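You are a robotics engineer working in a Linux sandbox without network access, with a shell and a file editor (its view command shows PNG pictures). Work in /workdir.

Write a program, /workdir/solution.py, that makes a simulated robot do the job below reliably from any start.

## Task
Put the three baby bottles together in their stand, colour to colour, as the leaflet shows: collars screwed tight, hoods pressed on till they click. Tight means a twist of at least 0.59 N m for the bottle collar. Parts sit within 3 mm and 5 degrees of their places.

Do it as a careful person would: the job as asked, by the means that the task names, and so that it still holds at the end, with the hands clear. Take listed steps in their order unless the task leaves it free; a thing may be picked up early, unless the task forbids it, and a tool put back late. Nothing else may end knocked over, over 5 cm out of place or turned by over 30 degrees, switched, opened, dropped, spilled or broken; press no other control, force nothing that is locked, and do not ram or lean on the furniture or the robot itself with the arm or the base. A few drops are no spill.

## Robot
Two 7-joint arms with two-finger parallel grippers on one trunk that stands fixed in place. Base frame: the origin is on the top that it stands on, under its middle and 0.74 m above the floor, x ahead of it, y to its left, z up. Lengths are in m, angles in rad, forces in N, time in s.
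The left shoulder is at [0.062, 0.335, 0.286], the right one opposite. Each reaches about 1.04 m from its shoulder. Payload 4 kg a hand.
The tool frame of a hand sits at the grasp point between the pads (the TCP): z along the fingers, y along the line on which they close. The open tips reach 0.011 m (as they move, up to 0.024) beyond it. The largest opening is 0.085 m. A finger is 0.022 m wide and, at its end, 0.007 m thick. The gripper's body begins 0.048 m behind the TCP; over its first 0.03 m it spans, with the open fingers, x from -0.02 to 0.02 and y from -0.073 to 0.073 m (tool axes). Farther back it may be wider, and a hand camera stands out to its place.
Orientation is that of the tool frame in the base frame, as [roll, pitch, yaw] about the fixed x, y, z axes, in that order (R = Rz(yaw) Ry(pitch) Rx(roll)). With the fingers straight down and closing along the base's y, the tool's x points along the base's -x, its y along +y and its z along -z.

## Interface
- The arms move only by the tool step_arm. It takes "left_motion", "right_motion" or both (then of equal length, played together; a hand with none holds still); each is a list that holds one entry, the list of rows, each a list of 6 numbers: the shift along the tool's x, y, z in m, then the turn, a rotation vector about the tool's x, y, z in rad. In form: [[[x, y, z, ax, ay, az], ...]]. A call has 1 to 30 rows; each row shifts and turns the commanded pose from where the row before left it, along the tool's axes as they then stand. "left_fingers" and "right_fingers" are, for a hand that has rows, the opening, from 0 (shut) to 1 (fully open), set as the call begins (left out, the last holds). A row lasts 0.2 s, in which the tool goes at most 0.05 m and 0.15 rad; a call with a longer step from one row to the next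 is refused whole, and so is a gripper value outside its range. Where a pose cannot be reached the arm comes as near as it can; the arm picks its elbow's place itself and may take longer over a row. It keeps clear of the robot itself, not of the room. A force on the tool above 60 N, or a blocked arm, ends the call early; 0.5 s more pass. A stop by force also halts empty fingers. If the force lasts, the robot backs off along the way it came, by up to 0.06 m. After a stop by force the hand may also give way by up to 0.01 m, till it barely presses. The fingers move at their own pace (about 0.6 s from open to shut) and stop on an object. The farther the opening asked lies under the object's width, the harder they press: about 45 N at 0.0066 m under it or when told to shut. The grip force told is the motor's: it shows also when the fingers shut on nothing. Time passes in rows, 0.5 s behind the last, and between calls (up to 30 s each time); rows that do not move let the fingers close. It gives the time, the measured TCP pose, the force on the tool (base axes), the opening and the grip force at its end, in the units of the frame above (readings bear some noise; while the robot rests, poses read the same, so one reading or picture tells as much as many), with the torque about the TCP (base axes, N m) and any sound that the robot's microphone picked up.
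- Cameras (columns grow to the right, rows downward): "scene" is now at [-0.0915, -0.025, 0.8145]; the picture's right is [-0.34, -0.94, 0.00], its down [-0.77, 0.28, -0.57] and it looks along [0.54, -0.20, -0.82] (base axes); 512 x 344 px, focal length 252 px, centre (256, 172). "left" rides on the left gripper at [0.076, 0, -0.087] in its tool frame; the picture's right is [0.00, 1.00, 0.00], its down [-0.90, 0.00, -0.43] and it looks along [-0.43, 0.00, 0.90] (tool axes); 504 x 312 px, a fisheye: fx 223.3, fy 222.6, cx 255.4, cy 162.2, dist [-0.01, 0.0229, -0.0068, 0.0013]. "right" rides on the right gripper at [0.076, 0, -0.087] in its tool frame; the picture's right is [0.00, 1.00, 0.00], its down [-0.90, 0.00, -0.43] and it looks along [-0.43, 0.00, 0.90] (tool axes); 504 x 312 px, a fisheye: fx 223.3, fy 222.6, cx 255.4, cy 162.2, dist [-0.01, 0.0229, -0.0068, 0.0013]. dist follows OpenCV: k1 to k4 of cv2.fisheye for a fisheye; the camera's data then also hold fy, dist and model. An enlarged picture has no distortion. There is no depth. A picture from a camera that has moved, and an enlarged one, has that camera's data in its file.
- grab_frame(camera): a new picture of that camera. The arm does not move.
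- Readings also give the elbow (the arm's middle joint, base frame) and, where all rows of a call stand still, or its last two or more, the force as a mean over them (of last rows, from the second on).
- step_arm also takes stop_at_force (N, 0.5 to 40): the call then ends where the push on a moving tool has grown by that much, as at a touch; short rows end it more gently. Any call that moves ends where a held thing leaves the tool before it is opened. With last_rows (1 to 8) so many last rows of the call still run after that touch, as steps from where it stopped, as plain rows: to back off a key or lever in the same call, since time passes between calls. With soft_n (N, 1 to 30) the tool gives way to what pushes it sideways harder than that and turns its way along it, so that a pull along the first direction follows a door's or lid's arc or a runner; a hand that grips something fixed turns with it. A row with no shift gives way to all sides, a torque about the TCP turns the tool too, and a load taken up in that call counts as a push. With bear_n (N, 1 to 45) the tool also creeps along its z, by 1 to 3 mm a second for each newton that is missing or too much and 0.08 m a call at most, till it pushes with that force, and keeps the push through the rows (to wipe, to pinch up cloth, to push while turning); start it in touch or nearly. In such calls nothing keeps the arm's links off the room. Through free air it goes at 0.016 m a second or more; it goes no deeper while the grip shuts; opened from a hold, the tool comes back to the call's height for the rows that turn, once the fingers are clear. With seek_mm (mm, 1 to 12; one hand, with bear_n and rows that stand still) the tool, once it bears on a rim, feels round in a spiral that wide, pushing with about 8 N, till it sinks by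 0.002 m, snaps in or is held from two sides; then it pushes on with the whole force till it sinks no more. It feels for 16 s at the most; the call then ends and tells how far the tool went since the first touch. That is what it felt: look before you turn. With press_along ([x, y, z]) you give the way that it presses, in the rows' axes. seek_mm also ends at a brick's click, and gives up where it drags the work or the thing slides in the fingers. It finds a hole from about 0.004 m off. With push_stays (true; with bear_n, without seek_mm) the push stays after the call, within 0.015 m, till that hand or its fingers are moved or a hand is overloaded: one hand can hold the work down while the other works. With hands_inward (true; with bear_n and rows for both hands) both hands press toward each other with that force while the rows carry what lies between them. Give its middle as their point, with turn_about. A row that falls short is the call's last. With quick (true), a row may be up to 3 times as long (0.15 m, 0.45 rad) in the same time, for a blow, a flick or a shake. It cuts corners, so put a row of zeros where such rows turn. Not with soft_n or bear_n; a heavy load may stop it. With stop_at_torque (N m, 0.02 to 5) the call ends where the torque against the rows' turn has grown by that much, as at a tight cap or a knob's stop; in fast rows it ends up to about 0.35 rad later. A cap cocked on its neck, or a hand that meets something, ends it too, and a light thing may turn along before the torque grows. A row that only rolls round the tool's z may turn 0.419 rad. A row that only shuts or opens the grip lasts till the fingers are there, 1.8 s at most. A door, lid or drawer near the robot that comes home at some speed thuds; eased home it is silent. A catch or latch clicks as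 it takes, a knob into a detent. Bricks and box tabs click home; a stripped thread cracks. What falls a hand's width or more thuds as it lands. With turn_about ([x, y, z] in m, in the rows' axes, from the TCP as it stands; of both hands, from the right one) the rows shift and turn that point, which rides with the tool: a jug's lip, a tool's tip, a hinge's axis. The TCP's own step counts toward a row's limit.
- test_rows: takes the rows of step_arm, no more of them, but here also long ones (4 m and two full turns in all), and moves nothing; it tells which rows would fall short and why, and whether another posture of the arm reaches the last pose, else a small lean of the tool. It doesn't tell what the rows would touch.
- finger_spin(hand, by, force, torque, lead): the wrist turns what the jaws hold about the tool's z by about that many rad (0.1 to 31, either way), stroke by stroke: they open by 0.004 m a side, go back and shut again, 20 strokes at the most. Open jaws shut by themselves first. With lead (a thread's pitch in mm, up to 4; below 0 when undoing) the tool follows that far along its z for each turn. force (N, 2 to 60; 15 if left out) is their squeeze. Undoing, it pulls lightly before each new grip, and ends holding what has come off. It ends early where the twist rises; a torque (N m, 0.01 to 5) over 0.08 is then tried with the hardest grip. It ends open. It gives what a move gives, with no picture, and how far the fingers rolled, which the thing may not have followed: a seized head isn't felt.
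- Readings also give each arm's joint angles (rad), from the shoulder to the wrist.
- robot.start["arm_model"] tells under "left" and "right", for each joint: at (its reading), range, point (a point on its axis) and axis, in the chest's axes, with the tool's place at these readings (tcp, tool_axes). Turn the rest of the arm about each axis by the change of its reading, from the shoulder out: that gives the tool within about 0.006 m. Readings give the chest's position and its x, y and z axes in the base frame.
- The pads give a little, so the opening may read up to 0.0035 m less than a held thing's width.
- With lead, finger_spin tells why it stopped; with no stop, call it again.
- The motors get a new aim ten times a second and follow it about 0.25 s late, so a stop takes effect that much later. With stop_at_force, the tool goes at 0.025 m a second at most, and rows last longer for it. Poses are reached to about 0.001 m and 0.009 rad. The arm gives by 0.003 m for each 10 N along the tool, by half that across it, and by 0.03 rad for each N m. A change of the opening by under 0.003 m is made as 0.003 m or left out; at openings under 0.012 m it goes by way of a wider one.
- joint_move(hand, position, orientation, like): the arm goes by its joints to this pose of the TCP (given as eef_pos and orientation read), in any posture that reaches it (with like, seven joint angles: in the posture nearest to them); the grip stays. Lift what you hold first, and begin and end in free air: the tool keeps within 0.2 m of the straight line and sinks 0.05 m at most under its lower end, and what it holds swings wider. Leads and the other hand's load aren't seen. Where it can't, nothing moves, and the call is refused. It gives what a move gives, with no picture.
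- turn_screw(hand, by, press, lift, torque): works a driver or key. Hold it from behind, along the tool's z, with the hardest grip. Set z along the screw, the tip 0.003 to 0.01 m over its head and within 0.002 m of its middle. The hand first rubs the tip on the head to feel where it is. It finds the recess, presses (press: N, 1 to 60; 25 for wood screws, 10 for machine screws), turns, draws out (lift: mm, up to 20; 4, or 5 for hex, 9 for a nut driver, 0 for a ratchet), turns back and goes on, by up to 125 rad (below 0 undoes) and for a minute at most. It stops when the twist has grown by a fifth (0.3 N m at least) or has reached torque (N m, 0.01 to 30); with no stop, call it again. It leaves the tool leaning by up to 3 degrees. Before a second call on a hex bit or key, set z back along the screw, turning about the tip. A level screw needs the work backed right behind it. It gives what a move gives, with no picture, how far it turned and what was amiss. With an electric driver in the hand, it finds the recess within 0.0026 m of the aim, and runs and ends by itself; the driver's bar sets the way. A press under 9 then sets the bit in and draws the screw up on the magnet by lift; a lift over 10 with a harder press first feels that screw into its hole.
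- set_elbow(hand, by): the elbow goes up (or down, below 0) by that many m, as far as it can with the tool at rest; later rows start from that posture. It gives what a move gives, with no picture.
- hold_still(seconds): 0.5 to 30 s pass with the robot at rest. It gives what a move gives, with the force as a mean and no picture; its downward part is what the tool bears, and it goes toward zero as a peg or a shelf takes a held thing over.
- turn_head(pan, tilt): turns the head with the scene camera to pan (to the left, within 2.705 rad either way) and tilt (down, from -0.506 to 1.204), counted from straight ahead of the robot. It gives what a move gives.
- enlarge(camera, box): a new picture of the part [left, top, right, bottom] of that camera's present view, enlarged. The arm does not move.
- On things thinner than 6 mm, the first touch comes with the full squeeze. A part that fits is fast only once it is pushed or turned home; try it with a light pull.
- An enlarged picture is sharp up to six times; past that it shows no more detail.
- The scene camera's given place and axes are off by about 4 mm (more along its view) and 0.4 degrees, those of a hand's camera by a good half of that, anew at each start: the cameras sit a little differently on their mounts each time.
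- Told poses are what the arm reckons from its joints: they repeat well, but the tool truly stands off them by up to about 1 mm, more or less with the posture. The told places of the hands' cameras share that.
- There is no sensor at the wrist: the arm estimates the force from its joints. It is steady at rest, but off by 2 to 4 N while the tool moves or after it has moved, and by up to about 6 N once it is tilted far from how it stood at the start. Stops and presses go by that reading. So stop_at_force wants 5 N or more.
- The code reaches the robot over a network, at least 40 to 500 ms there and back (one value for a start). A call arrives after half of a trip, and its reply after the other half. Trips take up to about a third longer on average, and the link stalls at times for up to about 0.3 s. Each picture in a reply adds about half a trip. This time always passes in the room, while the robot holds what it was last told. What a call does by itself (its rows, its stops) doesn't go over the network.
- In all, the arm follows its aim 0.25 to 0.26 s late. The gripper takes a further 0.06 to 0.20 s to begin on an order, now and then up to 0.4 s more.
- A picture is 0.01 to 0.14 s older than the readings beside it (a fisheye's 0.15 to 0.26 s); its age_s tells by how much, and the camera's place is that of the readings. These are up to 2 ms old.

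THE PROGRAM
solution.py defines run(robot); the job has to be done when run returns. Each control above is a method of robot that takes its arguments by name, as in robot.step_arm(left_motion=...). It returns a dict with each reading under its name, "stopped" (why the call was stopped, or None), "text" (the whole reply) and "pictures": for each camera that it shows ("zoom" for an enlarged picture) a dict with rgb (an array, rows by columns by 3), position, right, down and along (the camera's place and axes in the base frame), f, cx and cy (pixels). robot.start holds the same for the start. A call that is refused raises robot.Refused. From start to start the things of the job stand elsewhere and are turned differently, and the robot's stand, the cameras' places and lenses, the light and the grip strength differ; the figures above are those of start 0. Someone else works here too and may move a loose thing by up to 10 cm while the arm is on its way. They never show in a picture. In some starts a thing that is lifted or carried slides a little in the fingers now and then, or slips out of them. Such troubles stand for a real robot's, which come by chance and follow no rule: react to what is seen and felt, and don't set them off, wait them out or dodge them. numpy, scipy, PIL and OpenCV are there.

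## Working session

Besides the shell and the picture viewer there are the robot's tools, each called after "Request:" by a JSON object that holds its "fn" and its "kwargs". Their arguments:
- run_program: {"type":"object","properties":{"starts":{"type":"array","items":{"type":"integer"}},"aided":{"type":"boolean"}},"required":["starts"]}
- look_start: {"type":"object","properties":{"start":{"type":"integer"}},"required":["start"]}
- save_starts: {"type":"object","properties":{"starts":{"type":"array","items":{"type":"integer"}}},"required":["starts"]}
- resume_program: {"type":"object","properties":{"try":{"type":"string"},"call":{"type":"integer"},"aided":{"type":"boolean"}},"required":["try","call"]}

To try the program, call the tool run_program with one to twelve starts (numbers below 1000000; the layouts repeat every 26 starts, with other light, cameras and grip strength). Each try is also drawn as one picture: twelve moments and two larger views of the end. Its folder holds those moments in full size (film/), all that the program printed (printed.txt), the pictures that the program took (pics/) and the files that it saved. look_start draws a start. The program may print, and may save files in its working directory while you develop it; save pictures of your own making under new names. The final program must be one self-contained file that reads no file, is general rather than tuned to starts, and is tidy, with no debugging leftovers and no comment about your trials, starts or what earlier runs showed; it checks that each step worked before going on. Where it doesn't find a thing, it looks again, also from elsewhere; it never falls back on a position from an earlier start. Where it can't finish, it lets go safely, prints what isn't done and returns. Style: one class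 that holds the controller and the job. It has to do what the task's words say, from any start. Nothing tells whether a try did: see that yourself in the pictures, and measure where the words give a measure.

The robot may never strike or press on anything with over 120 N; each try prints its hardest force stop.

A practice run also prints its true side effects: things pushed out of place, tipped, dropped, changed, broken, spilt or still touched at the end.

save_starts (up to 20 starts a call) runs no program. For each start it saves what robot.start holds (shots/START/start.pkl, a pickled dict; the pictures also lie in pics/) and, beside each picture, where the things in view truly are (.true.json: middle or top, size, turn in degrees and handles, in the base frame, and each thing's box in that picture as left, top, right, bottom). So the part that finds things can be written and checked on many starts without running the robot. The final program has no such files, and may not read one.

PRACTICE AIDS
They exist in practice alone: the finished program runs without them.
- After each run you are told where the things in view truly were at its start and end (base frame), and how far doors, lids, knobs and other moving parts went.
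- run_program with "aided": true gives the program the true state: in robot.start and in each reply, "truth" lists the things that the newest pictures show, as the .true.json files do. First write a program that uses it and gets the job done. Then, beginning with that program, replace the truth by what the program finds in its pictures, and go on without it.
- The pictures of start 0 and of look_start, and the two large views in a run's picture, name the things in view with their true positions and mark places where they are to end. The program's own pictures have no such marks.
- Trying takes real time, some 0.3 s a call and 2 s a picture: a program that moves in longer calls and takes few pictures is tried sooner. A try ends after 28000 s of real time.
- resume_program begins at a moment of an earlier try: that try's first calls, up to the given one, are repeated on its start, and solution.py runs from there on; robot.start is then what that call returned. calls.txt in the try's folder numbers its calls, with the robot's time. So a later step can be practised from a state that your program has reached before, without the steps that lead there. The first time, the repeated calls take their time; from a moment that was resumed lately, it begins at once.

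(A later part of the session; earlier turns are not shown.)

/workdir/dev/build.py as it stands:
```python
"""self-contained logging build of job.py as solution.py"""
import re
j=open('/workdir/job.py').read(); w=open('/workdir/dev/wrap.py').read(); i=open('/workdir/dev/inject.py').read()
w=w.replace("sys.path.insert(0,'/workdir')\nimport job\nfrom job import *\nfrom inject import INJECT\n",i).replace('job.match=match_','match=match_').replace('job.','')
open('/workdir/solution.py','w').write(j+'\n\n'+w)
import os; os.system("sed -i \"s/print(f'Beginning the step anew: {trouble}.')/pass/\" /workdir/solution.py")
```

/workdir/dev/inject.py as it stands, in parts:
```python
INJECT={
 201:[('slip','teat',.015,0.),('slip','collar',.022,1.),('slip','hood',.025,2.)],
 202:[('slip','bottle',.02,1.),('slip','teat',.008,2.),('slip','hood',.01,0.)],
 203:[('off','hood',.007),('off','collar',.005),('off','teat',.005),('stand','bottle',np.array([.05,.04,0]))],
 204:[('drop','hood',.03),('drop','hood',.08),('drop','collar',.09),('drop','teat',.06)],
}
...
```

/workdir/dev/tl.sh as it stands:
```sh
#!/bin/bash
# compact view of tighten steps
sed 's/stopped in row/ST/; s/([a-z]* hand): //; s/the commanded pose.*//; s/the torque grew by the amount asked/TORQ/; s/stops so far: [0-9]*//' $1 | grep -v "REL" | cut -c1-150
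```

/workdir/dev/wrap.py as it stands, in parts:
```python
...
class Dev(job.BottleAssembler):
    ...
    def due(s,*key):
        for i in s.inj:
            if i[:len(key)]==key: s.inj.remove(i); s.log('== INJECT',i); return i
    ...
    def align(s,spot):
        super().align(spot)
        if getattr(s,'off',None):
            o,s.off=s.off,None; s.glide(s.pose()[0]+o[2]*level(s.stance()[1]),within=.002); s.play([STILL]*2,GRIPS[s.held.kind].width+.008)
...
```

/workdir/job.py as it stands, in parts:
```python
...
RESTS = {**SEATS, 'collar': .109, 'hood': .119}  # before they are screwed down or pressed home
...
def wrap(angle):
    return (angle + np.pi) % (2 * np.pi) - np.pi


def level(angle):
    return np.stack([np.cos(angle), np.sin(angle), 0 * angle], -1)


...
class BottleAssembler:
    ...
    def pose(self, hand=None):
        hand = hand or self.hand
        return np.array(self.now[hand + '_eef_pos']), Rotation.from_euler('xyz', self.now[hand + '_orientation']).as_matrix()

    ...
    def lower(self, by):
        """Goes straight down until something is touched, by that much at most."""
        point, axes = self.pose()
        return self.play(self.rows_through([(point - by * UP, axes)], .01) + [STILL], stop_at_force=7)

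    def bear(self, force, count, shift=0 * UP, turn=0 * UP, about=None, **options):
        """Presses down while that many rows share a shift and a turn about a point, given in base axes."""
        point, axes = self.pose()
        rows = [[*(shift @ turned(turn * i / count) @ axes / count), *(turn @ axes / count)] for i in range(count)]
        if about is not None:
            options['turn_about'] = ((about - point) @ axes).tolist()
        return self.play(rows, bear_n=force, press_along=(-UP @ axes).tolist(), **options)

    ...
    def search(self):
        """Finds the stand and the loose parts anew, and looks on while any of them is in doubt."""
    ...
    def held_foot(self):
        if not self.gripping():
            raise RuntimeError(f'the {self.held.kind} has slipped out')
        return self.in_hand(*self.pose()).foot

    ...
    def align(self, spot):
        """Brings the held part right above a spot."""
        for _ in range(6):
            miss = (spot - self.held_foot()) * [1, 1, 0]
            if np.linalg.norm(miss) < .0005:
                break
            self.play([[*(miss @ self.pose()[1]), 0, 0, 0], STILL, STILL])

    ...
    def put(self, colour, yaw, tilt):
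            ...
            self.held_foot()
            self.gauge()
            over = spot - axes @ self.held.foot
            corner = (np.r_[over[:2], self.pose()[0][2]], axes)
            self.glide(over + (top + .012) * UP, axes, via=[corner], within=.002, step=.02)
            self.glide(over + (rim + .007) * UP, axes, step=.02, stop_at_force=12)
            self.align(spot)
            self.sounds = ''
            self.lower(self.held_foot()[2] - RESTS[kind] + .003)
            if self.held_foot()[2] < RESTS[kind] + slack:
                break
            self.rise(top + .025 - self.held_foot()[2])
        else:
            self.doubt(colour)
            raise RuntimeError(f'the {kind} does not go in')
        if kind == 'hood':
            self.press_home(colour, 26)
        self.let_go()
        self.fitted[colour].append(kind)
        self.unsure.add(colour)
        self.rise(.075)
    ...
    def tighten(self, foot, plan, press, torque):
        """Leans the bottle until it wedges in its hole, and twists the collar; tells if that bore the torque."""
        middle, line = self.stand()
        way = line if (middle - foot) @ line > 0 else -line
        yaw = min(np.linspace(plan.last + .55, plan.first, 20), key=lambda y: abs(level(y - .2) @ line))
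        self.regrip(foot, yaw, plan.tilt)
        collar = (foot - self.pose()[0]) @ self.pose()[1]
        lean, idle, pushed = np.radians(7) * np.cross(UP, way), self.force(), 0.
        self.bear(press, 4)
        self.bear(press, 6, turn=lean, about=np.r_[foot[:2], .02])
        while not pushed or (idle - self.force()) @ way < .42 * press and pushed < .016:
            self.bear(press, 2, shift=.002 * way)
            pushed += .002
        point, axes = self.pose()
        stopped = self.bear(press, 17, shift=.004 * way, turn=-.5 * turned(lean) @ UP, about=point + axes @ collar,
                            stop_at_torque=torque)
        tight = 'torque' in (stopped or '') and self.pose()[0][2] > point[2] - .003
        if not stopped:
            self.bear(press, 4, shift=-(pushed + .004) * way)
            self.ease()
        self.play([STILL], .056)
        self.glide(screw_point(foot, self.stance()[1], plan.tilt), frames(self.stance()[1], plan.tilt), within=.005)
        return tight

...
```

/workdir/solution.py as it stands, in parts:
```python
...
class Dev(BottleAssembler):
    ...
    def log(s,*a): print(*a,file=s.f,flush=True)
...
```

```bash
cd /workdir; L=runs/049_start202/log.txt; grep -n "^== \(screw\|recover\|tighten\|put\)" $L | sed -n 1,60p | cut -c1-100 | tr '\n' ';' | cut -c1-2200; echo; a=$(grep -n "== screw" $L | sed -n 2p | cut -d: -f1); b=$(grep -n "blue place in the st" $L | head -1 | cut -d: -f1); sed -n "${a},${b}p" $L > /tmp/x.txt; wc -l /tmp/x.txt; dev/tl.sh /tmp/x.txt | tail -62
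```

```text
35:== put bottle pink 0.28 0.00;42:== recover RuntimeError('injected slip');57:== recover RuntimeError('the bottle is not in the pink place');75:== put bottle blue 0.62 0.00;91:== recover RuntimeError('the pink bottle is not where it had been seen');107:== recover RuntimeError('the pink bottle is not where it had been seen');123:== recover RuntimeError('the pink bottle is not where it had been seen');167:== put bottle pink 0.71 0.00;188:== put bottle green 0.09 0.14;211:== put teat pink 0.29 0.00;218:== recover RuntimeError('injected slip');241:== put teat blue 0.20 0.00;264:== put teat green 0.09 0.00;289:== put collar green 0.09 0.00;303:== screw green;335:== tighten 26 tilt 0.00;348:== tighten 28 tilt 0.00;369:== put collar pink 0.29 0.00;383:== screw pink;415:== tighten 26 tilt 0.00;431:== tighten 28 tilt 0.00;450:== tighten 28 tilt 0.00;477:== put collar blue 0.20 0.00;495:== recover RuntimeError('the blue place in the stand looks wrong');515:== recover RuntimeError('the teat is not in the blue place');560:== recover RuntimeError('the bottle is not in the blue place');618:== recover RuntimeError('the blue bottle is not where it had been seen');658:== recover RuntimeError('the blue bottle is not where it had been seen');698:== recover RuntimeError('the blue bottle is not where it had been seen');737:== recover RuntimeError('the blue bottle is not where it had been seen');776:== recover RuntimeError('the blue bottle is not where it had been seen');815:== recover RuntimeError('the blue bottle is not where it had been seen');

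113 /tmp/x.txt
== tighten 28 tilt 0.00
  #444 sl13  p(611.6 497.2 122.2) y-0.56 t-0.01 F(-1 1 1) T(-0.12 -0.09 0.05) w56.2 g0
  #445 sl2 fing=30 p(611.6 497.3 122.3) y-0.56 t-0.01 F(-1 1 1) T(-0.14 -0.08 0.05) w47.2 g41
  #446 sl4 bear=28 p(612.2 496.5 122.1) y-0.56 t-0.00 F(-10 -3 28) T(-0.26 0.25 0.08) w47.2 g41
  #447 sl6 bear=28 p(608.8 490.7 121.2) y-0.55 t0.04 F(2 3 28) T(-0.49 0.61 0.05) w47.6 g41
  #448 sl2 bear=28 p(608.4 490.2 121.3) y-0.55 t0.04 F(3 4 28) T(-0.32 0.48 0.08) w47.6 g41
  #449 sl2 bear=28 p(607.7 489.6 121.6) y-0.55 t0.04 F(3 4 28) T(-0.12 0.37 0.09) w47.6 g40
  #450 sl2 bear=28 p(607.1 489.3 121.6) y-0.55 t0.04 F(5 5 28) T(0.13 0.25 0.06) w47.6 g41
  #451 sl2 bear=28 p(606.2 488.9 121.9) y-0.55 t0.04 F(6 6 28) T(0.27 0.03 0.08) w47.6 g41
  #452 sl2 bear=28 p(605.8 488.5 121.8) y-0.54 t0.04 F(8 9 27) T(0.24 0.03 0.10) w47.6 g40
  #453 sl2 bear=28 p(604.9 488.3 122.1) y-0.54 t0.04 F(9 10 25) T(0.38 0.01 0.09) w47.6 g41
  #454 sl17 bear=28 torq=0.92 p(603.0 486.8 121.6) y-1.02 t-0.01 F(6 11 27) T(-0.10 -0.62 0.72) w46.4 g41
  #455 sl4 bear=28 p(607.0 488.8 121.2) y-1.05 t-0.01 F(-5 -1 30) T(-0.30 0.24 0.20) w46.4 g41
  #456 sl4 bear=5 p(606.1 488.9 121.3) y-1.05 t-0.01 F(1 1 6) T(-0.08 -0.39 0.07) w46.4 g41
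  #457 sl1 fing=56 p(605.9 489.2 121.2) y-1.05 t-0.01 F(0 -0 2) T(0.06 -0.11 0.00) w56.6 g0
  #458 sl3  p(608.5 495.7 118.8) y-1.05 t-0.01 F(0 0 1) T(-0.04 -0.08 -0.01) w56.6 g0
  tight False
== tighten 28 tilt 0.00
  #461 sl13  p(611.0 497.5 122.2) y-0.56 t0.00 F(-2 -1 -0) T(0.15 -0.25 0.01) w56.6 g0
  #462 sl2 fing=30 p(611.0 497.5 122.3) y-0.56 t0.00 F(-2 -1 0) T(0.08 -0.20 0.00) w46.4 g41
  #463 sl4 bear=28 p(611.5 497.5 122.0) y-0.56 t0.00 F(-10 -2 28) T(-0.12 0.29 0.02) w46.4 g41
  #464 sl6 bear=28 p(605.9 490.1 122.5) y-0.55 t0.03 F(-3 2 30) T(-0.73 0.64 0.12) w46.4 g41
  #465 sl2 bear=28 p(605.7 489.4 122.6) y-0.55 t0.03 F(-3 3 26) T(-0.51 0.46 0.08) w46.4 g41
  #466 sl2 bear=28 p(605.2 488.9 122.6) y-0.55 t0.03 F(-2 4 27) T(-0.33 0.36 0.10) w46.4 g41
  #467 sl2 bear=28 p(604.6 488.7 122.7) y-0.55 t0.03 F(-1 6 28) T(-0.33 0.23 0.09) w46.4 g41
  #468 sl2 bear=28 p(604.0 488.2 122.8) y-0.55 t0.04 F(2 8 27) T(-0.28 0.18 0.07) w46.4 g41
  #469 sl2 bear=28 p(603.5 488.0 122.8) y-0.55 t0.04 F(3 9 28) T(-0.24 0.10 0.08) w46.4 g40
  #470 sl2 bear=28 p(598.3 485.7 109.8) y-0.55 t0.03 F(4 6 10) T(0.42 -0.08 0.16) w52.3 g6
  #471 sl2 bear=28 p(599.0 486.4 111.7) y-0.54 t0.03 F(4 9 26) T(0.02 0.53 0.24) w47.6 g41
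  #472 sl2 bear=28 p(599.1 486.0 111.8) y-0.54 t0.04 F(6 9 26) T(0.00 0.49 0.33) w47.6 g41
  #473 sl17 bear=28 torq=0.9 p(599.3 486.6 112.5) y-0.67 t0.03 F(-2 2 4) T(-0.48 0.29 -0.03) w47.2 g41 ST 7 TORQ; 
  #474 sl1 fing=56 p(599.8 486.2 111.8) y-0.66 t0.03 F(-0 -0 1) T(0.14 -0.08 0.10) w56.2 g0
  #475 sl3  p(610.9 496.8 122.0) y-0.66 t0.00 F(-0 -0 -0) T(0.00 -0.14 -0.06) w56.2 g0
  tight True
  #477 sl4  p(611.3 497.2 196.6) y-0.66 t0.00 F(-0 0 0) T(0.11 0.01 0.00) w56.2 g0
== confirm b collar(343 58) -1.19 0.0
  #478 sl16 fing=62 p(341.9 57.3 95.0) y-1.19 t0.00 F(0 1 2) T(0.00 0.08 0.10) w62.0 g0
  FIT49@479 loc b collar(343 59) s0.88 v1.00 err(-0.2 -0.3) dz0.0 tilt0 e0.92
  #480 sl4 fing=62 p(342.5 58.8 49.6) y-1.20 t-0.00 F(1 -2 2) T(0.19 0.12 0.10) w62.0 g0
  #481 sl3 forc=12 p(343.4 58.9 23.5) y-1.20 t-0.00 F(1 -0 0) T(0.09 0.13 0.02) w62.0 g0
  #482 sl2 fing=30 p(343.4 58.9 23.7) y-1.20 t-0.00 F(2 -0 1) T(0.08 0.15 0.03) w46.8 g41
  FIT50@483 took b collar(343 59) s0.88 v0.91 err(0.4 -0.1) dz-0.0 tilt0 d(0.0 0.0 0.0) x(-0.1)
  #484 sl4  p(343.2 58.8 83.7) y-1.20 t0.00 F(1 -1 2) T(0.06 0.21 0.00) w46.8 g40
== put collar blue 0.20 0.00
  #485 sl14  p(533.4 432.3 203.3) y0.20 t0.00 F(-2 1 2) T(-0.20 -0.19 0.12) w46.8 g41
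  FIT51@486 loc a teat(552 430) s0.98 v1.00 err(-0.1 -1.0) dz0.0 tilt0 e0.86
  TRUE stand(552 431) y-131 t0 z0.0; teat(552 431) y173 t0 z0.109; bottle(553 431) y-81 t0 z0.006; collar(533 432) y98 t0 z0.179;
  FIT52@487 slid b collar(533 432) s0.93 v0.91 err(0.4 0.4) dz0.8 tilt0 d(-0.0 -0.0 0.2) x(0.1)
  #488 sl4  p(551.6 429.8 185.8) y0.20 t0.00 F(-0 -0 1) T(0.05 -0.05 0.02) w46.8 g41
  #489 sl4 forc=12 p(552.4 429.8 147.7) y0.20 t0.00 F(-0 0 1) T(-0.06 -0.13 0.06) w46.8 g41
  #490 sl3  p(551.2 430.7 148.1) y0.20 t0.00 F(1 -0 1) T(0.07 0.10 0.06) w46.8 g41
  #491 sl3  p(552.5 430.0 147.9) y0.20 t0.00 F(1 0 0) T(-0.08 0.09 0.05) w46.8 g41
  #492 sl3  p(551.4 429.7 148.1) y0.20 t0.00 F(0 0 -1) T(-0.07 0.05 0.04) w46.8 g41
  #493 sl3  p(551.4 429.7 148.0) y0.20 t0.00 F(0 0 -1) T(-0.07 0.04 0.04) w46.8 g41
  #494 sl3  p(552.2 431.0 147.9) y0.20 t0.00 F(2 1 0) T(-0.13 0.22 0.03) w46.8 g41
  #495 sl3  p(551.6 429.8 147.8) y0.20 t0.00 F(0 -1 1) T(0.11 -0.03 0.05) w46.8 g41
  #496 sl3 forc=7 p(551.4 430.3 137.5) y0.20 t-0.00 F(0 0 1) T(0.05 0.29 0.02) w46.8 g41 ST 2 the force on the tool changed by as much as was asked; t
  #497 sl4  p(551.5 429.9 199.0) y0.20 t0.00 F(0 1 -1) T(-0.12 0.11 0.03) w46.8 g40
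  #498 sl3  p(532.0 425.8 203.2) y0.21 t-0.01 F(-0 -0 -1) T(0.10 -0.08 0.02) w46.8 g41
  FIT53@499 loc a teat(552 430) s0.00 v1.00 err(19.9 4.0) dz-70.0 tilt1 e0.36
  TRUE stand(552 431) y-131 t0 z0.0; teat(532 426) y172 t1 z0.179; bottle(533 426) y-81 t1 z0.076; collar(532 426) y98 t1 z0.179;
== recover RuntimeError('the blue place in the stand looks wrong')
```

```bash
cd /workdir; cat > dev/t_put.py <<'E'
import glob,re,numpy as np,sys
R={}
for f in sorted(glob.glob('runs/0[3-9]*/log.txt')):
    L=open(f).read().split('\n'); gz=None; kind=None; slid=0
    for i,l in enumerate(L):
        m=re.search(r'p\(\S+ \S+ (\S+)\) y\S+ t(\S+) F\(\S+ \S+ (\S+)\)',l)
        if m and re.search(r' s[lr]2 fing=(40|14|30) ',l) and float(m[1])<70: gz=float(m[1])
        if l.startswith('== put'): kind=l.split()[2]; slid=0; n=0
        elif l.startswith('=='): kind=None
        d=re.search(r' slid .* d\(\S+ \S+ (\S+)\)',l)
        if d: slid+=float(d[1])
        if kind and m and 'forc=7' in l:
            nxt=L[i+1]; went='fing=' in nxt or 'bear=' in nxt
            R.setdefault(kind,[]).append((float(m[1])-gz+slid,went,'stopped' in l,float(m[3]),f.split('/')[1][:3]+'/'+f.split('start')[1][:-8],l.split()[0],n)); n+=1
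for k,v in R.items():
    z=np.array([x[0] for x in v if x[1]]); print(k,len(v),'in:',np.round(np.percentile(z,[0,5,25,50,75,95,99,100]),1),'stopped %d'%sum(x[2] for x in v if x[1]))
    print('  highest in',[(round(x[0],1),x[2],x[3],x[4],x[5]) for x in sorted([x for x in v if x[1]],reverse=True)[:6]])
    print('  retried',[(round(x[0],1),x[3],x[4],x[5],x[6]) for x in v if not x[1]])
E
python dev/t_put.py; L=runs/049_start202/log.txt; a=$(grep -n "blue place in the st" $L | head -1 | cut -d: -f1); sed -n "$a,$((a+12))p" $L | cut -c1-210; grep "#496" $L
```

```text
== recover RuntimeError('the blue place in the stand looks wrong')
  #500 sl3  p(531.9 425.6 213.4) y0.21 t-0.01 F(0 0 1) T(0.00 -0.03 -0.10) w46.8 g41
== set_down
  #501 sl14  p(358.1 72.3 117.7) y-1.12 t0.01 F(-2 0 5) T(0.03 -0.10 0.03) w47.2 g41 stopped in row 13 (left hand): the force on the tool passed its limit at 82 N (the reading
  #502 sl11 forc=7 p(357.8 71.8 117.8) y-1.12 t0.01 F(-1 -2 4) T(0.11 -0.06 -0.02) w47.2 g41 stopped in row 1 (left hand): the force on the tool changed by as much as was asked; the c
  #503 sl1 fing=59.2 p(358.7 73.1 117.6) y-1.12 t0.01 F(-0 -2 2) T(0.32 -0.04 -0.01) w59.3 g0
  #504 sl5  p(359.0 73.8 229.6) y-1.12 t0.01 F(-0 -1 2) T(0.10 -0.07 0.04) w59.3 g0
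== go_ready
  #505 sl16  p(319.1 518.4 466.1) y0.63 t-0.01 F(0 -2 0) T(0.36 -0.03 0.03) w59.3 g0
  #506 jl0  p(342.1 534.5 807.3) y0.63 t0.89 F(-0 -1 -1) T(0.39 0.02 0.03) w59.3 g0
== survey 0.21
== look_from left -0.04 0.33 0.05
  #518 jl0  p(319.0 517.1 466.3) y0.63 t0.04 F(-1 1 0) T(-0.08 -0.10 0.04) w59.3 g0
  #496 sl3 forc=7 p(551.4 430.3 137.5) y0.20 t-0.00 F(0 0 1) T(0.05 0.29 0.02) w46.8 g41 stopped in row 2 (left hand): the force on the tool changed by as much as was asked; the cTraceback (most recent call last):
  File "/workdir/dev/t_put.py", line 14, in <module>
    R.setdefault(kind,[]).append((float(m[1])-gz+slid,went,'stopped' in l,float(m[3]),f.split('/')[1][:3]+'/'+f.split('start')[1][:-8],l.split()[0],n)); n+=1
                                  ~~~~~~~~~~~^~~
TypeError: unsupported operand type(s) for -: 'float' and 'NoneType'
```

```bash
cd /workdir; sed -i 's/if kind and m and/if kind and gz and m and/' dev/t_put.py; python dev/t_put.py
```

```text
teat 196 in: [ 75.3 108.1 108.7 108.9 109.1 109.6 110.2 110.9] stopped 113
  highest in [(110.9, True, 2.0, '039/528', '#135'), (110.2, True, -2.0, '040/539', '#114'), (110.2, True, 0.0, '040/540', '#171'), (109.9, False, 7.0, '049/204', '#150'), (109.7, True, 1.0, '049/201', '#192'), (109.7, True, 4.0, '038/412', '#220')]
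  retried [(114.4, 1.0, '033/328', '#159', 0), (114.4, 2.0, '033/328', '#167', 1), (114.4, 3.0, '033/328', '#174', 2), (114.0, 2.0, '033/328', '#182', 3), (114.0, 1.0, '033/333', '#147', 0), (114.0, 4.0, '033/333', '#154', 1), (114.1, 3.0, '033/333', '#163', 2), (113.5, 4.0, '033/333', '#170', 3)]
collar 187 in: [ 73.8 108.5 108.8 109.1 109.3 109.6 110.3 111.5] stopped 112
  highest in [(111.5, True, 0.0, '049/201', '#496'), (110.8, True, 2.0, '033/328', '#376'), (110.2, True, 2.0, '040/543', '#328'), (109.9, True, 1.0, '033/319', '#475'), (109.8, True, 0.0, '049/201', '#363'), (109.7, True, 0.0, '039/531', '#268')]
  retried [(116.5, 1.0, '030/204', '#366', 0), (115.8, 2.0, '033/328', '#362', 0), (118.0, 2.0, '033/328', '#369', 1), (114.0, 1.0, '049/202', '#496', 0)]
hood 182 in: [115.2 115.4 115.8 116.  116.4 119.3 119.9 121.7] stopped 15
  highest in [(121.7, False, 5.0, '038/412', '#662'), (120.1, False, 7.0, '040/532', '#370'), (119.9, False, 7.0, '033/322', '#571'), (119.7, False, 6.0, '038/412', '#631'), (119.7, False, 4.0, '037/402', '#855'), (119.6, True, -0.0, '030/201', '#927')]
  retried []
bottle 24 in: [38.4 38.7 39.4 40.8 42.  42.8 43.1 43.2] stopped 6
  highest in [(43.2, False, 4.0, '037/404', '#155'), (42.5, True, 2.0, '032/202', '#148'), (42.1, False, 2.0, '037/404', '#172'), (41.9, True, 2.0, '033/319', '#195'), (41.9, False, 8.0, '040/542', '#251'), (41.3, False, 4.0, '037/404', '#139')]
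  retried [(72.7, 4.0, '040/542', '#118', 0), (72.4, 2.0, '040/542', '#124', 1), (72.3, 2.0, '040/542', '#130', 2), (72.3, 2.0, '040/542', '#136', 3), (72.4, 4.0, '040/542', '#142', 4), (72.4, 2.0, '040/542', '#148', 5), (72.5, 2.0, '040/542', '#187', 0), (72.4, 3.0, '040/542', '#193', 1), (72.5, 2.0, '040/542', '#199', 2), (72.4, 3.0, '040/542', '#205', 3), (72.1, 2.0, '040/542', '#211', 4), (73.0, 3.0, '040/542', '#219', 5)]
```

```bash
cd /workdir; cat > dev/t_tz.py <<'E'
import glob,re,numpy as np
R=[]; S=[]
for f in sorted(glob.glob('runs/0[34-9]*/log.txt')):
    if f<'runs/033': continue
    z0=None
    for l in open(f):
        m=re.search(r'p\(\S+ \S+ (\S+)\) y\S+ t(\S+) F',l)
        if l.startswith('== screw'): cur=[]; S.append((f[5:-8],cur))
        if l.startswith('== tighten'): z0='wait'; zs=[]
        elif z0=='wait' and m and 'fing=30' in l: z0=float(m[1])
        elif z0 and m and 'torq=' in l: z1=float(m[1]); n=l.split()[0]
        elif l.startswith('  tight '):
            R.append((z1-z0,'True' in l,f[5:-8],n)); cur.append((round(z1-z0,1),'True' in l)); z0=None
z=np.array([r[0] for r in R if r[1]]); print(len(z),np.round(np.percentile(z,[0,1,2,5,25,50,95,100]),1))
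print(sorted((round(r[0],1),r[2],r[3]) for r in R if r[1])[:16])
print([(f,c) for f,c in S if c and not any(t and d>-5 for d,t in c)])
print(np.bincount([len(c) for f,c in S]))
E
python dev/t_tz.py; L=runs/049_start202/log.txt; sed -n 42,166p $L | grep -v "^  #\|look_from\|go_ready\|survey" | cut -c1-260
```

```text
277 [-9.8 -4.6 -3.3 -2.1 -0.8  0.2  1.7  2.1]
[(-9.8, '049_start202', '#473'), (-9.0, '049_start204', '#491'), (-5.1, '033_start322', '#555'), (-4.4, '049_start204', '#421'), (-3.8, '049_start579', '#464'), (-3.7, '049_start201', '#575'), (-3.0, '040_start543', '#229'), (-2.8, '033_start318', '#328'), (-2.8, '049_start204', '#404'), (-2.4, '033_start322', '#525'), (-2.4, '040_start533', '#276'), (-2.3, '039_start531', '#250'), (-2.2, '033_start318', '#210'), (-2.2, '039_start530', '#461'), (-2.1, '038_start413', '#515'), (-2.1, '049_start201', '#478')]
[]
[ 0  0 72 40 16  8  3]
== recover RuntimeError('injected slip')
== search 11 11 leaflet [0.4772 0.5755 1.0184] holes {'pink': '(610 497)', 'blue': '(556 436)', 'green': '(500 375)'}
     p hood(237 357) 0.92 e0; b hood(392 139) 0.89 e2; g hood(614 138) 0.86 e4; g bottle(722 570) 0.84 e3; b bottle(621 350) 0.84 e2; a teat(550 79) 0.80 e1; g collar(359 223) 0.80 e0; p collar(471 239) 0.78 e0; b collar(343 58) 0.77 e1; a teat(543 274) 0.76 e
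== review pink 0.29 0.0
  FIT8@68 loc p bottle(594 514) s0.56 v1.00 err(-23.2 -2.3) dz-28.0 tilt0 e0.32
  TRUE stand(555 436) y-132 t0 z0.0; bottle(617 516) y52 t0 z0.034;
== recover RuntimeError('the bottle is not in the pink place')
== search 12 12 leaflet [0.4772 0.5755 1.0184] holes {'pink': '(610 497)', 'blue': '(556 436)', 'green': '(500 375)'}
     p hood(237 356) 0.92 e1; b hood(392 138) 0.90 e2; p bottle(653 535) 0.88 e41; g hood(613 141) 0.87 e1; g bottle(722 568) 0.86 e2; b bottle(624 345) 0.82 e6; g collar(358 222) 0.79 e1; b collar(343 56) 0.79 e3; a teat(550 79) 0.77 e1; p collar(471 238) 0.7
== confirm b bottle(624 345) -0.26 0.0
  FIT9@90 loc b bottle(620 348) s0.87 v1.00 err(0.4 -1.1) dz0.0 tilt0 e0.70
== put bottle blue 0.62 0.00
  FIT10@96 loc b ring(555 437) s0.92 v1.00 err(-0.1 0.5) dz34.0 tilt0 e1.00
  TRUE stand(555 436) y-132 t0 z0.0;
== review blue 0.62 0.0
  FIT11@103 loc b bottle(555 436) s0.80 v1.00 err(-0.3 0.1) dz0.0 tilt0 e0.72
  TRUE stand(555 436) y-132 t0 z0.0; bottle(555 436) y-80 t0 z0.006;
== confirm p bottle(653 535) 0.74 0.0
  FIT12@105 loc p bottle(653 535) s0.00 v0.99 err(36.1 18.9) dz-34.0 tilt0 e0.20
== recover RuntimeError('the pink bottle is not where it had been seen')
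== search 11 11 leaflet [0.4772 0.5755 1.0184] holes {'pink': '(609 497)', 'blue': '(555 436)', 'green': '(499 375)'}
     p hood(235 355) 0.91 e2; b hood(391 139) 0.90 e2; g hood(612 141) 0.87 e2; a teat(549 79) 0.86 e1; g bottle(720 568) 0.86 e1; a teat(543 273) 0.85 e2; g collar(358 223) 0.81 e1; a teat(754 388) 0.81 e2; p collar(470 238) 0.81 e1; p bottle(624 539) 0.81 e2
== confirm p bottle(624 539) 0.35 0.0
  FIT13@132 loc p bottle(616 516) s0.96 v0.09 err(-0.5 0.1) dz0.0 tilt0 e0.62
== recover RuntimeError('the pink bottle is not where it had been seen')
== search 11 11 leaflet [0.4772 0.5755 1.0184] holes {'pink': '(609 497)', 'blue': '(555 436)', 'green': '(499 375)'}
     a teat(543 273) 0.92 e1; b hood(393 138) 0.91 e2; p hood(236 356) 0.91 e1; a teat(551 79) 0.89 e1; g hood(613 140) 0.89 e2; g bottle(722 567) 0.88 e2; g collar(358 222) 0.79 e2; b collar(343 56) 0.77 e3; p collar(471 238) 0.77 e1; p bottle(653 535) 0.90 e
== confirm p bottle(653 535) 0.88 0.0
  FIT14@159 loc p bottle(653 535) s0.00 v0.99 err(38.1 22.9) dz-32.0 tilt4 e0.16
== recover RuntimeError('the pink bottle is not where it had been seen')
== search 11 11 leaflet [0.4772 0.5755 1.0184] holes {'pink': '(609 497)', 'blue': '(555 436)', 'green': '(499 375)'}
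     p hood(236 357) 0.92 e1; b hood(392 139) 0.90 e1; a teat(550 79) 0.87 e1; g bottle(720 567) 0.87 e0; g hood(614 138) 0.86 e4; a teat(542 272) 0.85 e2; p collar(470 238) 0.81 e1; g collar(357 222) 0.81 e2; p bottle(629 508) 0.80 e15; a teat(755 388) 0.79 e
== set_aside p bottle(629 508) p bottle(609 497)
== confirm p bottle(629 508) 0.01 0.0
  FIT15@196 loc p bottle(616 516) s0.70 v1.00 err(-1.4 0.1) dz0.0 tilt0 e0.69
== set_aside p bottle(616 516) p bottle(609 497)
== confirm p bottle(616 516) 0.59 0.0
  FIT16@198 loc p bottle(616 516) s0.67 v1.00 err(-0.8 0.3) dz0.0 tilt0 e0.72
== set_down
== confirm p bottle(392 316) 0.08 0.0
  FIT17@209 loc p bottle(393 316) s0.95 v1.00 err(-0.3 1.0) dz0.0 tilt0 e0.68
```

```bash
cd /workdir; python - <<'E'
s=open('job.py').read()
def rep(a,b):
    global s
    assert s.count(a)==1,(s.count(a),a); s=s.replace(a,b)
rep("""            self.lower(self.held_foot()[2] - RESTS[kind] + .003)
""","""            self.lower(self.held_foot()[2] - RESTS[kind] + .003)
            if self.held_foot()[2] >= RESTS[kind] + slack:
                # A part that has caught on its bottle sinks now; lifting it would pull the bottle out.
                self.bear(9, 5)
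""")
rep("""        collar = (foot - self.pose()[0]) @ self.pose()[1]
""","""        collar, lowest = (foot - self.pose()[0]) @ self.pose()[1], self.pose()[0][2] - .004
""")
rep("self.pose()[0][2] > point[2] - .003","self.pose()[0][2] > lowest")
open('job.py','w').write(s)
w=open('dev/wrap.py').read()
w=w.replace("""        super().align(spot)
""","""        i=s.due('aim',s.held.kind)
        super().align(spot+(i[2]*level(i[3]) if i else 0))
""")
open('dev/wrap.py','w').write(w)
E
cat >> dev/inject.py <<'E'
def aims(kind,*ds): return [('aim',kind,d,2.*i) for i,d in enumerate(ds)]
INJECT.update({
 582:aims('teat',.002,.003)+aims('collar',.0015,.002,.0025,.003)+aims('hood',.003,.004),
 583:aims('bottle',.004)+aims('collar',.003,.0025,.002,.0015,.001)+aims('hood',.002,.005),
 584:aims('teat',.004)+aims('collar',.001,.004,.002,.0035,.0015),
 605:[('drop','hood',.08),('slip','hood',.025,2.),('slip','teat',.015,0.),('pocket','teat',.04,.03),('void',(.6,.3))]})
E
cp job.py dev/job_v10.py; python dev/build.py; grep -c "set_aside" runs/049_start579/log.txt; grep "INJECT" runs/049_start579/log.txt; grep -h -A4 "== set_down" runs/049_start{201,204,411}/log.txt | grep -v "^--" | cut -c1-130 | head -40
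```

```text
0
== INJECT ('slip', 'teat', 0.015, 0.0)
== INJECT ('slip', 'collar', 0.022, 1.0)
== set_down
  #158 sr19  p(583.3 -491.7 71.1) y-1.30 t0.95 F(0 0 4) T(0.37 0.36 -0.11) w32.3 g43
  #159 sr7 forc=7 p(583.7 -491.4 22.5) y-1.30 t0.96 F(-0 1 4) T(0.31 0.21 0.05) w32.3 g43 stopped in row 7 (right hand): the force
  #160 sr1 fing=44.3 p(583.7 -491.5 22.4) y-1.30 t0.96 F(-0 1 4) T(0.31 0.21 0.05) w44.0 g0
  #161 sr4  p(583.2 -491.8 102.7) y-1.30 t0.96 F(-0 0 3) T(0.45 0.19 -0.01) w44.0 g0
== set_down
  #588 sr17  p(525.2 -597.0 82.3) y0.50 t0.96 F(0 1 -1) T(-0.11 0.07 -0.15) w46.0 g43
  #589 sr7 forc=7 p(525.0 -596.4 31.3) y0.50 t0.96 F(2 2 1) T(-0.10 0.00 0.00) w46.0 g43
  #590 sr7 bear=5 p(524.9 -596.5 31.3) y0.50 t0.96 F(1 2 5) T(-0.03 -0.04 0.00) w46.0 g43
  #591 sr1 fing=59 p(524.8 -596.6 31.2) y0.50 t0.96 F(2 2 -1) T(-0.18 0.08 -0.04) w59.2 g0
== set_down
  #599 sr14  p(529.4 -593.0 69.7) y0.36 t0.87 F(2 1 -2) T(-0.12 0.01 -0.27) w46.0 g43
  #600 sr7 forc=7 p(529.6 -592.9 22.1) y0.36 t0.87 F(0 1 -0) T(0.03 0.02 -0.07) w46.0 g43 stopped in row 7 (right hand): the force
  #601 sr1 fing=59 p(529.6 -592.9 22.0) y0.36 t0.87 F(1 1 -1) T(0.00 0.03 -0.09) w59.2 g0
  #602 sr4  p(529.3 -592.4 102.0) y0.36 t0.87 F(1 1 -2) T(-0.15 0.04 -0.20) w59.2 g0
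== set_down
  #743 sl19  p(216.5 -76.4 85.9) y-0.94 t-0.61 F(-0 2 1) T(-0.24 0.03 0.19) w44.0 g22
  #744 sl7 forc=7 p(216.4 -76.4 34.5) y-0.94 t-0.61 F(-2 2 4) T(-0.08 -0.16 0.19) w44.0 g23
  #745 sl7 bear=5 p(216.5 -76.6 34.5) y-0.94 t-0.61 F(-2 2 4) T(-0.06 -0.14 0.18) w44.0 g22
  #746 sl1 fing=56 p(216.5 -76.7 33.6) y-0.94 t-0.61 F(-1 1 2) T(-0.28 -0.10 0.17) w56.1 g0
== set_down
  #653 sr17  p(650.8 -294.6 83.4) y1.07 t0.96 F(2 -1 -0) T(0.13 0.10 0.51) w44.4 g15
  #654 sr7 forc=7 p(650.5 -294.2 34.6) y1.07 t0.96 F(2 -0 1) T(0.06 0.19 0.61) w44.4 g15 stopped in row 7 (right hand): the force 
  #655 sr1 fing=56.4 p(650.5 -294.2 34.5) y1.07 t0.96 F(2 -0 0) T(0.02 0.20 0.60) w56.8 g0
  #656 sr4  p(650.5 -293.7 114.8) y1.07 t0.96 F(2 -2 2) T(-0.11 0.20 0.37) w56.8 g0
== set_down
  #663 sr15  p(649.0 -293.8 80.5) y0.93 t1.05 F(2 -1 0) T(-0.03 0.18 0.57) w44.4 g14
  #664 sr7 forc=7 p(649.0 -293.9 28.4) y0.93 t1.05 F(1 -1 2) T(-0.11 0.21 0.42) w44.4 g14
  #665 sr7 bear=5 p(649.0 -293.9 28.4) y0.93 t1.05 F(1 -1 4) T(-0.10 0.28 0.41) w44.4 g15
  #666 sr1 fing=56.4 p(649.0 -294.0 27.3) y0.93 t1.05 F(1 -1 0) T(-0.05 0.20 0.50) w56.8 g0
```

Request:
{"fn": "run_program", "kwargs": {"starts": [582,583,584,605], "aided": true}}

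```text
start 582: the program ran to its end; ended at 923 s after 575 calls; force stops 0; side effects: none; picture: runs/050_start582/film.png
truly, at the start (base frame, m): bottle stand middle [0.725, -0.147, 0.017], turned -169.0 degrees; baby bottle middle [0.834, -0.032, 0.055], turned 106.0 degrees; bottle teat middle [0.545, -0.164, 0.021], turned 122.0 degrees; baby bottle middle [0.578, -0.038, 0.055], turned 89.0 degrees; bottle teat middle [0.408, -0.109, 0.021], turned 80.0 degrees; baby bottle middle [0.878, -0.289, 0.055], turned -178.0 degrees; bottle teat middle [0.475, -0.132, 0.021], turned 145.0 degrees; bottle collar middle [0.458, -0.04, 0.009], turned -163.0 degrees; bottle hood middle [0.19, 0.005, 0.022], turned -46.0 degrees; bottle collar middle [0.486, -0.245, 0.009], turned 83.0 degrees; bottle hood middle [0.376, -0.263, 0.022], turned 81.0 degrees; bottle collar middle [0.42, -0.339, 0.009], turned -16.0 degrees; bottle hood middle [0.377, 0.053, 0.022], turned 112.0 degrees; bottle leaflet middle [0.667, 0.15, 0.133], turned 10.0 degrees
truly, at the end (base frame, m): bottle stand middle [0.725, -0.145, 0.017], turned -168.0 degrees; baby bottle middle [0.805, -0.129, 0.061], turned -27.0 degrees; bottle teat middle [0.805, -0.129, 0.129], turned -5.0 degrees; baby bottle middle [0.725, -0.145, 0.061], turned 59.0 degrees; bottle teat middle [0.725, -0.144, 0.129], turned 44.0 degrees; baby bottle middle [0.645, -0.162, 0.061], turned 180.0 degrees; bottle teat middle [0.645, -0.162, 0.129], turned 106.0 degrees; bottle collar middle [0.805, -0.129, 0.111], turned -121.0 degrees; bottle hood middle [0.805, -0.129, 0.136], turned -60.0 degrees; bottle collar middle [0.725, -0.145, 0.111], turned -122.0 degrees; bottle hood middle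 [0.725, -0.145, 0.136], turned 76.0 degrees; bottle collar middle [0.645, -0.162, 0.111], turned 170.0 degrees; bottle hood middle [0.645, -0.162, 0.136], turned 77.0 degrees
All three bottles are put together.
real 1405s ['-++', '++', '+--+']

start 583: the program ran to its end; ended at 914 s after 563 calls; force stops 0; side effects: none; picture: runs/050_start583/film.png
truly, at the start (base frame, m): bottle stand middle [0.373, -0.498, 0.017], turned 135.0 degrees; baby bottle middle [0.448, -0.42, 0.055], turned -28.0 degrees; bottle teat middle [0.149, -0.034, 0.021], turned 104.0 degrees; baby bottle middle [0.512, -0.339, 0.055], turned 164.0 degrees; bottle teat middle [0.413, -0.231, 0.021], turned 113.0 degrees; baby bottle middle [0.506, -0.485, 0.055], turned 176.0 degrees; bottle teat middle [0.271, -0.521, 0.021], turned -25.0 degrees; bottle collar middle [0.302, -0.125, 0.009], turned 19.0 degrees; bottle hood middle [0.24, -0.185, 0.022], turned -117.0 degrees; bottle collar middle [0.348, -0.332, 0.009], turned -87.0 degrees; bottle hood middle [0.229, 0.074, 0.022], turned 132.0 degrees; bottle collar middle [-0.069, -0.167, 0.009], turned 112.0 degrees; bottle hood middle [0.12, -0.155, 0.022], turned -79.0 degrees; bottle leaflet middle [0.541, -0.138, 0.133], turned -45.0 degrees
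truly, at the end (base frame, m): bottle stand middle [0.368, -0.495, 0.017], turned 136.0 degrees; baby bottle middle [0.427, -0.552, 0.061], turned -64.0 degrees; bottle teat middle [0.427, -0.552, 0.129], turned -20.0 degrees; baby bottle middle [0.368, -0.494, 0.061], turned 108.0 degrees; bottle teat middle [0.369, -0.494, 0.129], turned 41.0 degrees; baby bottle middle [0.309, -0.437, 0.061], turned 147.0 degrees; bottle teat middle [0.31, -0.437, 0.129], turned 77.0 degrees; bottle collar middle [0.427, -0.552, 0.111], turned 129.0 degrees; bottle hood middle [0.427, -0.552, 0.136], turned 179.0 degrees; bottle collar middle [0.368, -0.494, 0.111], turned 6.0 degrees; bottle hood middle [0.368, -0.494, 0.136], turned 63.0 degrees; bottle collar middle [0.309, -0.437, 0.111], turned 106.0 degrees; bottle hood middle [0.309, -0.437, 0.136], turned -173.0 degrees
All three bottles are put together.
real 1317s ['++', '++', '-++']

start 584: the program ran to its end; ended at 889 s after 508 calls; force stops 0; side effects: none; picture: runs/050_start584/film.png
truly, at the start (base frame, m): bottle stand middle [0.58, -0.146, 0.017], turned -5.0 degrees; baby bottle middle [0.846, -0.294, 0.055], turned 128.0 degrees; bottle teat middle [0.751, -0.226, 0.021], turned -85.0 degrees; baby bottle middle [0.681, -0.051, 0.055], turned 170.0 degrees; bottle teat middle [0.692, -0.28, 0.021], turned 49.0 degrees; baby bottle middle [0.763, -0.128, 0.055], turned -25.0 degrees; bottle teat middle [0.517, -0.315, 0.021], turned -8.0 degrees; bottle collar middle [0.347, -0.342, 0.009], turned -110.0 degrees; bottle hood middle [0.605, -0.302, 0.022], turned 150.0 degrees; bottle collar middle [0.379, -0.04, 0.009], turned 64.0 degrees; bottle hood middle [0.257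, -0.345, 0.022], turned 19.0 degrees; bottle collar middle [0.317, -0.17, 0.009], turned 108.0 degrees; bottle hood middle [0.249, 0.077, 0.022], turned 154.0 degrees; bottle leaflet middle [0.668, 0.102, 0.133], turned 3.0 degrees
truly, at the end (base frame, m): bottle stand middle [0.577, -0.143, 0.017], turned -3.0 degrees; baby bottle middle [0.495, -0.138, 0.061], turned 102.0 degrees; bottle teat middle [0.66, -0.148, 0.129], turned -100.0 degrees; baby bottle middle [0.577, -0.143, 0.061], turned 128.0 degrees; bottle teat middle [0.577, -0.143, 0.129], turned 34.0 degrees; baby bottle middle [0.659, -0.148, 0.061], turned -46.0 degrees; bottle teat middle [0.496, -0.138, 0.129], turned -22.0 degrees; bottle collar middle [0.495, -0.138, 0.111], turned 53.0 degrees; bottle hood middle [0.495, -0.138, 0.136], turned 173.0 degrees; bottle collar middle [0.577, -0.143, 0.111], turned -144.0 degrees; bottle hood middle [0.577, -0.143, 0.136], turned 46.0 degrees; bottle collar middle [0.659, -0.148, 0.111], turned -122.0 degrees; bottle hood middle [0.659, -0.148, 0.136], turned 106.0 degrees
All three bottles are put together.
real 1330s ['-++', '-++', '++']

start 605: the program ran to its end; ended at 1580 s after 1006 calls; force stops 0; side effects: none; picture: runs/050_start605/film.png
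truly, at the start (base frame, m): bottle stand middle [0.185, 0.34, 0.017], turned 90.0 degrees; baby bottle middle [0.079, 0.459, 0.055], turned 63.0 degrees; bottle teat middle [0.282, 0.4, 0.021], turned 109.0 degrees; baby bottle middle [0.178, 0.525, 0.055], turned -71.0 degrees; bottle teat middle [0.319, 0.493, 0.021], turned 60.0 degrees; baby bottle middle [0.175, 0.652, 0.055], turned 8.0 degrees; bottle teat middle [0.248, 0.529, 0.021], turned 23.0 degrees; bottle collar middle [0.373, 0.299, 0.009], turned 65.0 degrees; bottle hood middle [0.003, 0.126, 0.022], turned 108.0 degrees; bottle collar middle [0.105, 0.203, 0.009], turned 93.0 degrees; bottle hood middle [0.291, 0.194, 0.022], turned -151.0 degrees; bottle collar middle [0.332, 0.009, 0.009], turned -40.0 degrees; bottle hood middle [0.145, 0.049, 0.022], turned -12.0 degrees
truly, at the end (base frame, m): bottle stand middle [0.188, 0.341, 0.017], turned 91.0 degrees; baby bottle middle [0.19, 0.259, 0.061], turned -53.0 degrees; bottle teat middle [0.188, 0.341, 0.129], turned 74.0 degrees; baby bottle middle [0.189, 0.341, 0.061], turned -151.0 degrees; bottle teat middle [0.19, 0.259, 0.129], turned -83.0 degrees; baby bottle middle [0.187, 0.423, 0.061], turned -4.0 degrees; bottle teat middle [0.186, 0.424, 0.129], turned -46.0 degrees; bottle collar middle [0.19, 0.259, 0.111], turned -179.0 degrees; bottle hood middle [0.19, 0.259, 0.136], turned 32.0 degrees; bottle collar middle [0.189, 0.341, 0.111], turned -52.0 degrees; bottle hood middle [0.189, 0.341, 0.136], turned 118.0 degrees; bottle collar middle [0.187, 0.423, 0.111], turned -168.0 degrees; bottle hood middle [0.187, 0.423, 0.136], turned 64.0 degrees
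All three bottles are put together.
real 1996s ['injected@107', 'injected slip@150', 'the teat is not in the g@187', 'there is no table under @249', 'rescue', 'the arm fell 7 mm short@355', 'rescue', 'the arm fell 7 mm short@397', 'rescue', 'the arm fell 7 mm short@439', 'rescue', '---++', '-++', '++', 'the hood has slipped out@823', 'the hood is not in the g@845', 'the arm fell 64 mm short@897']
```

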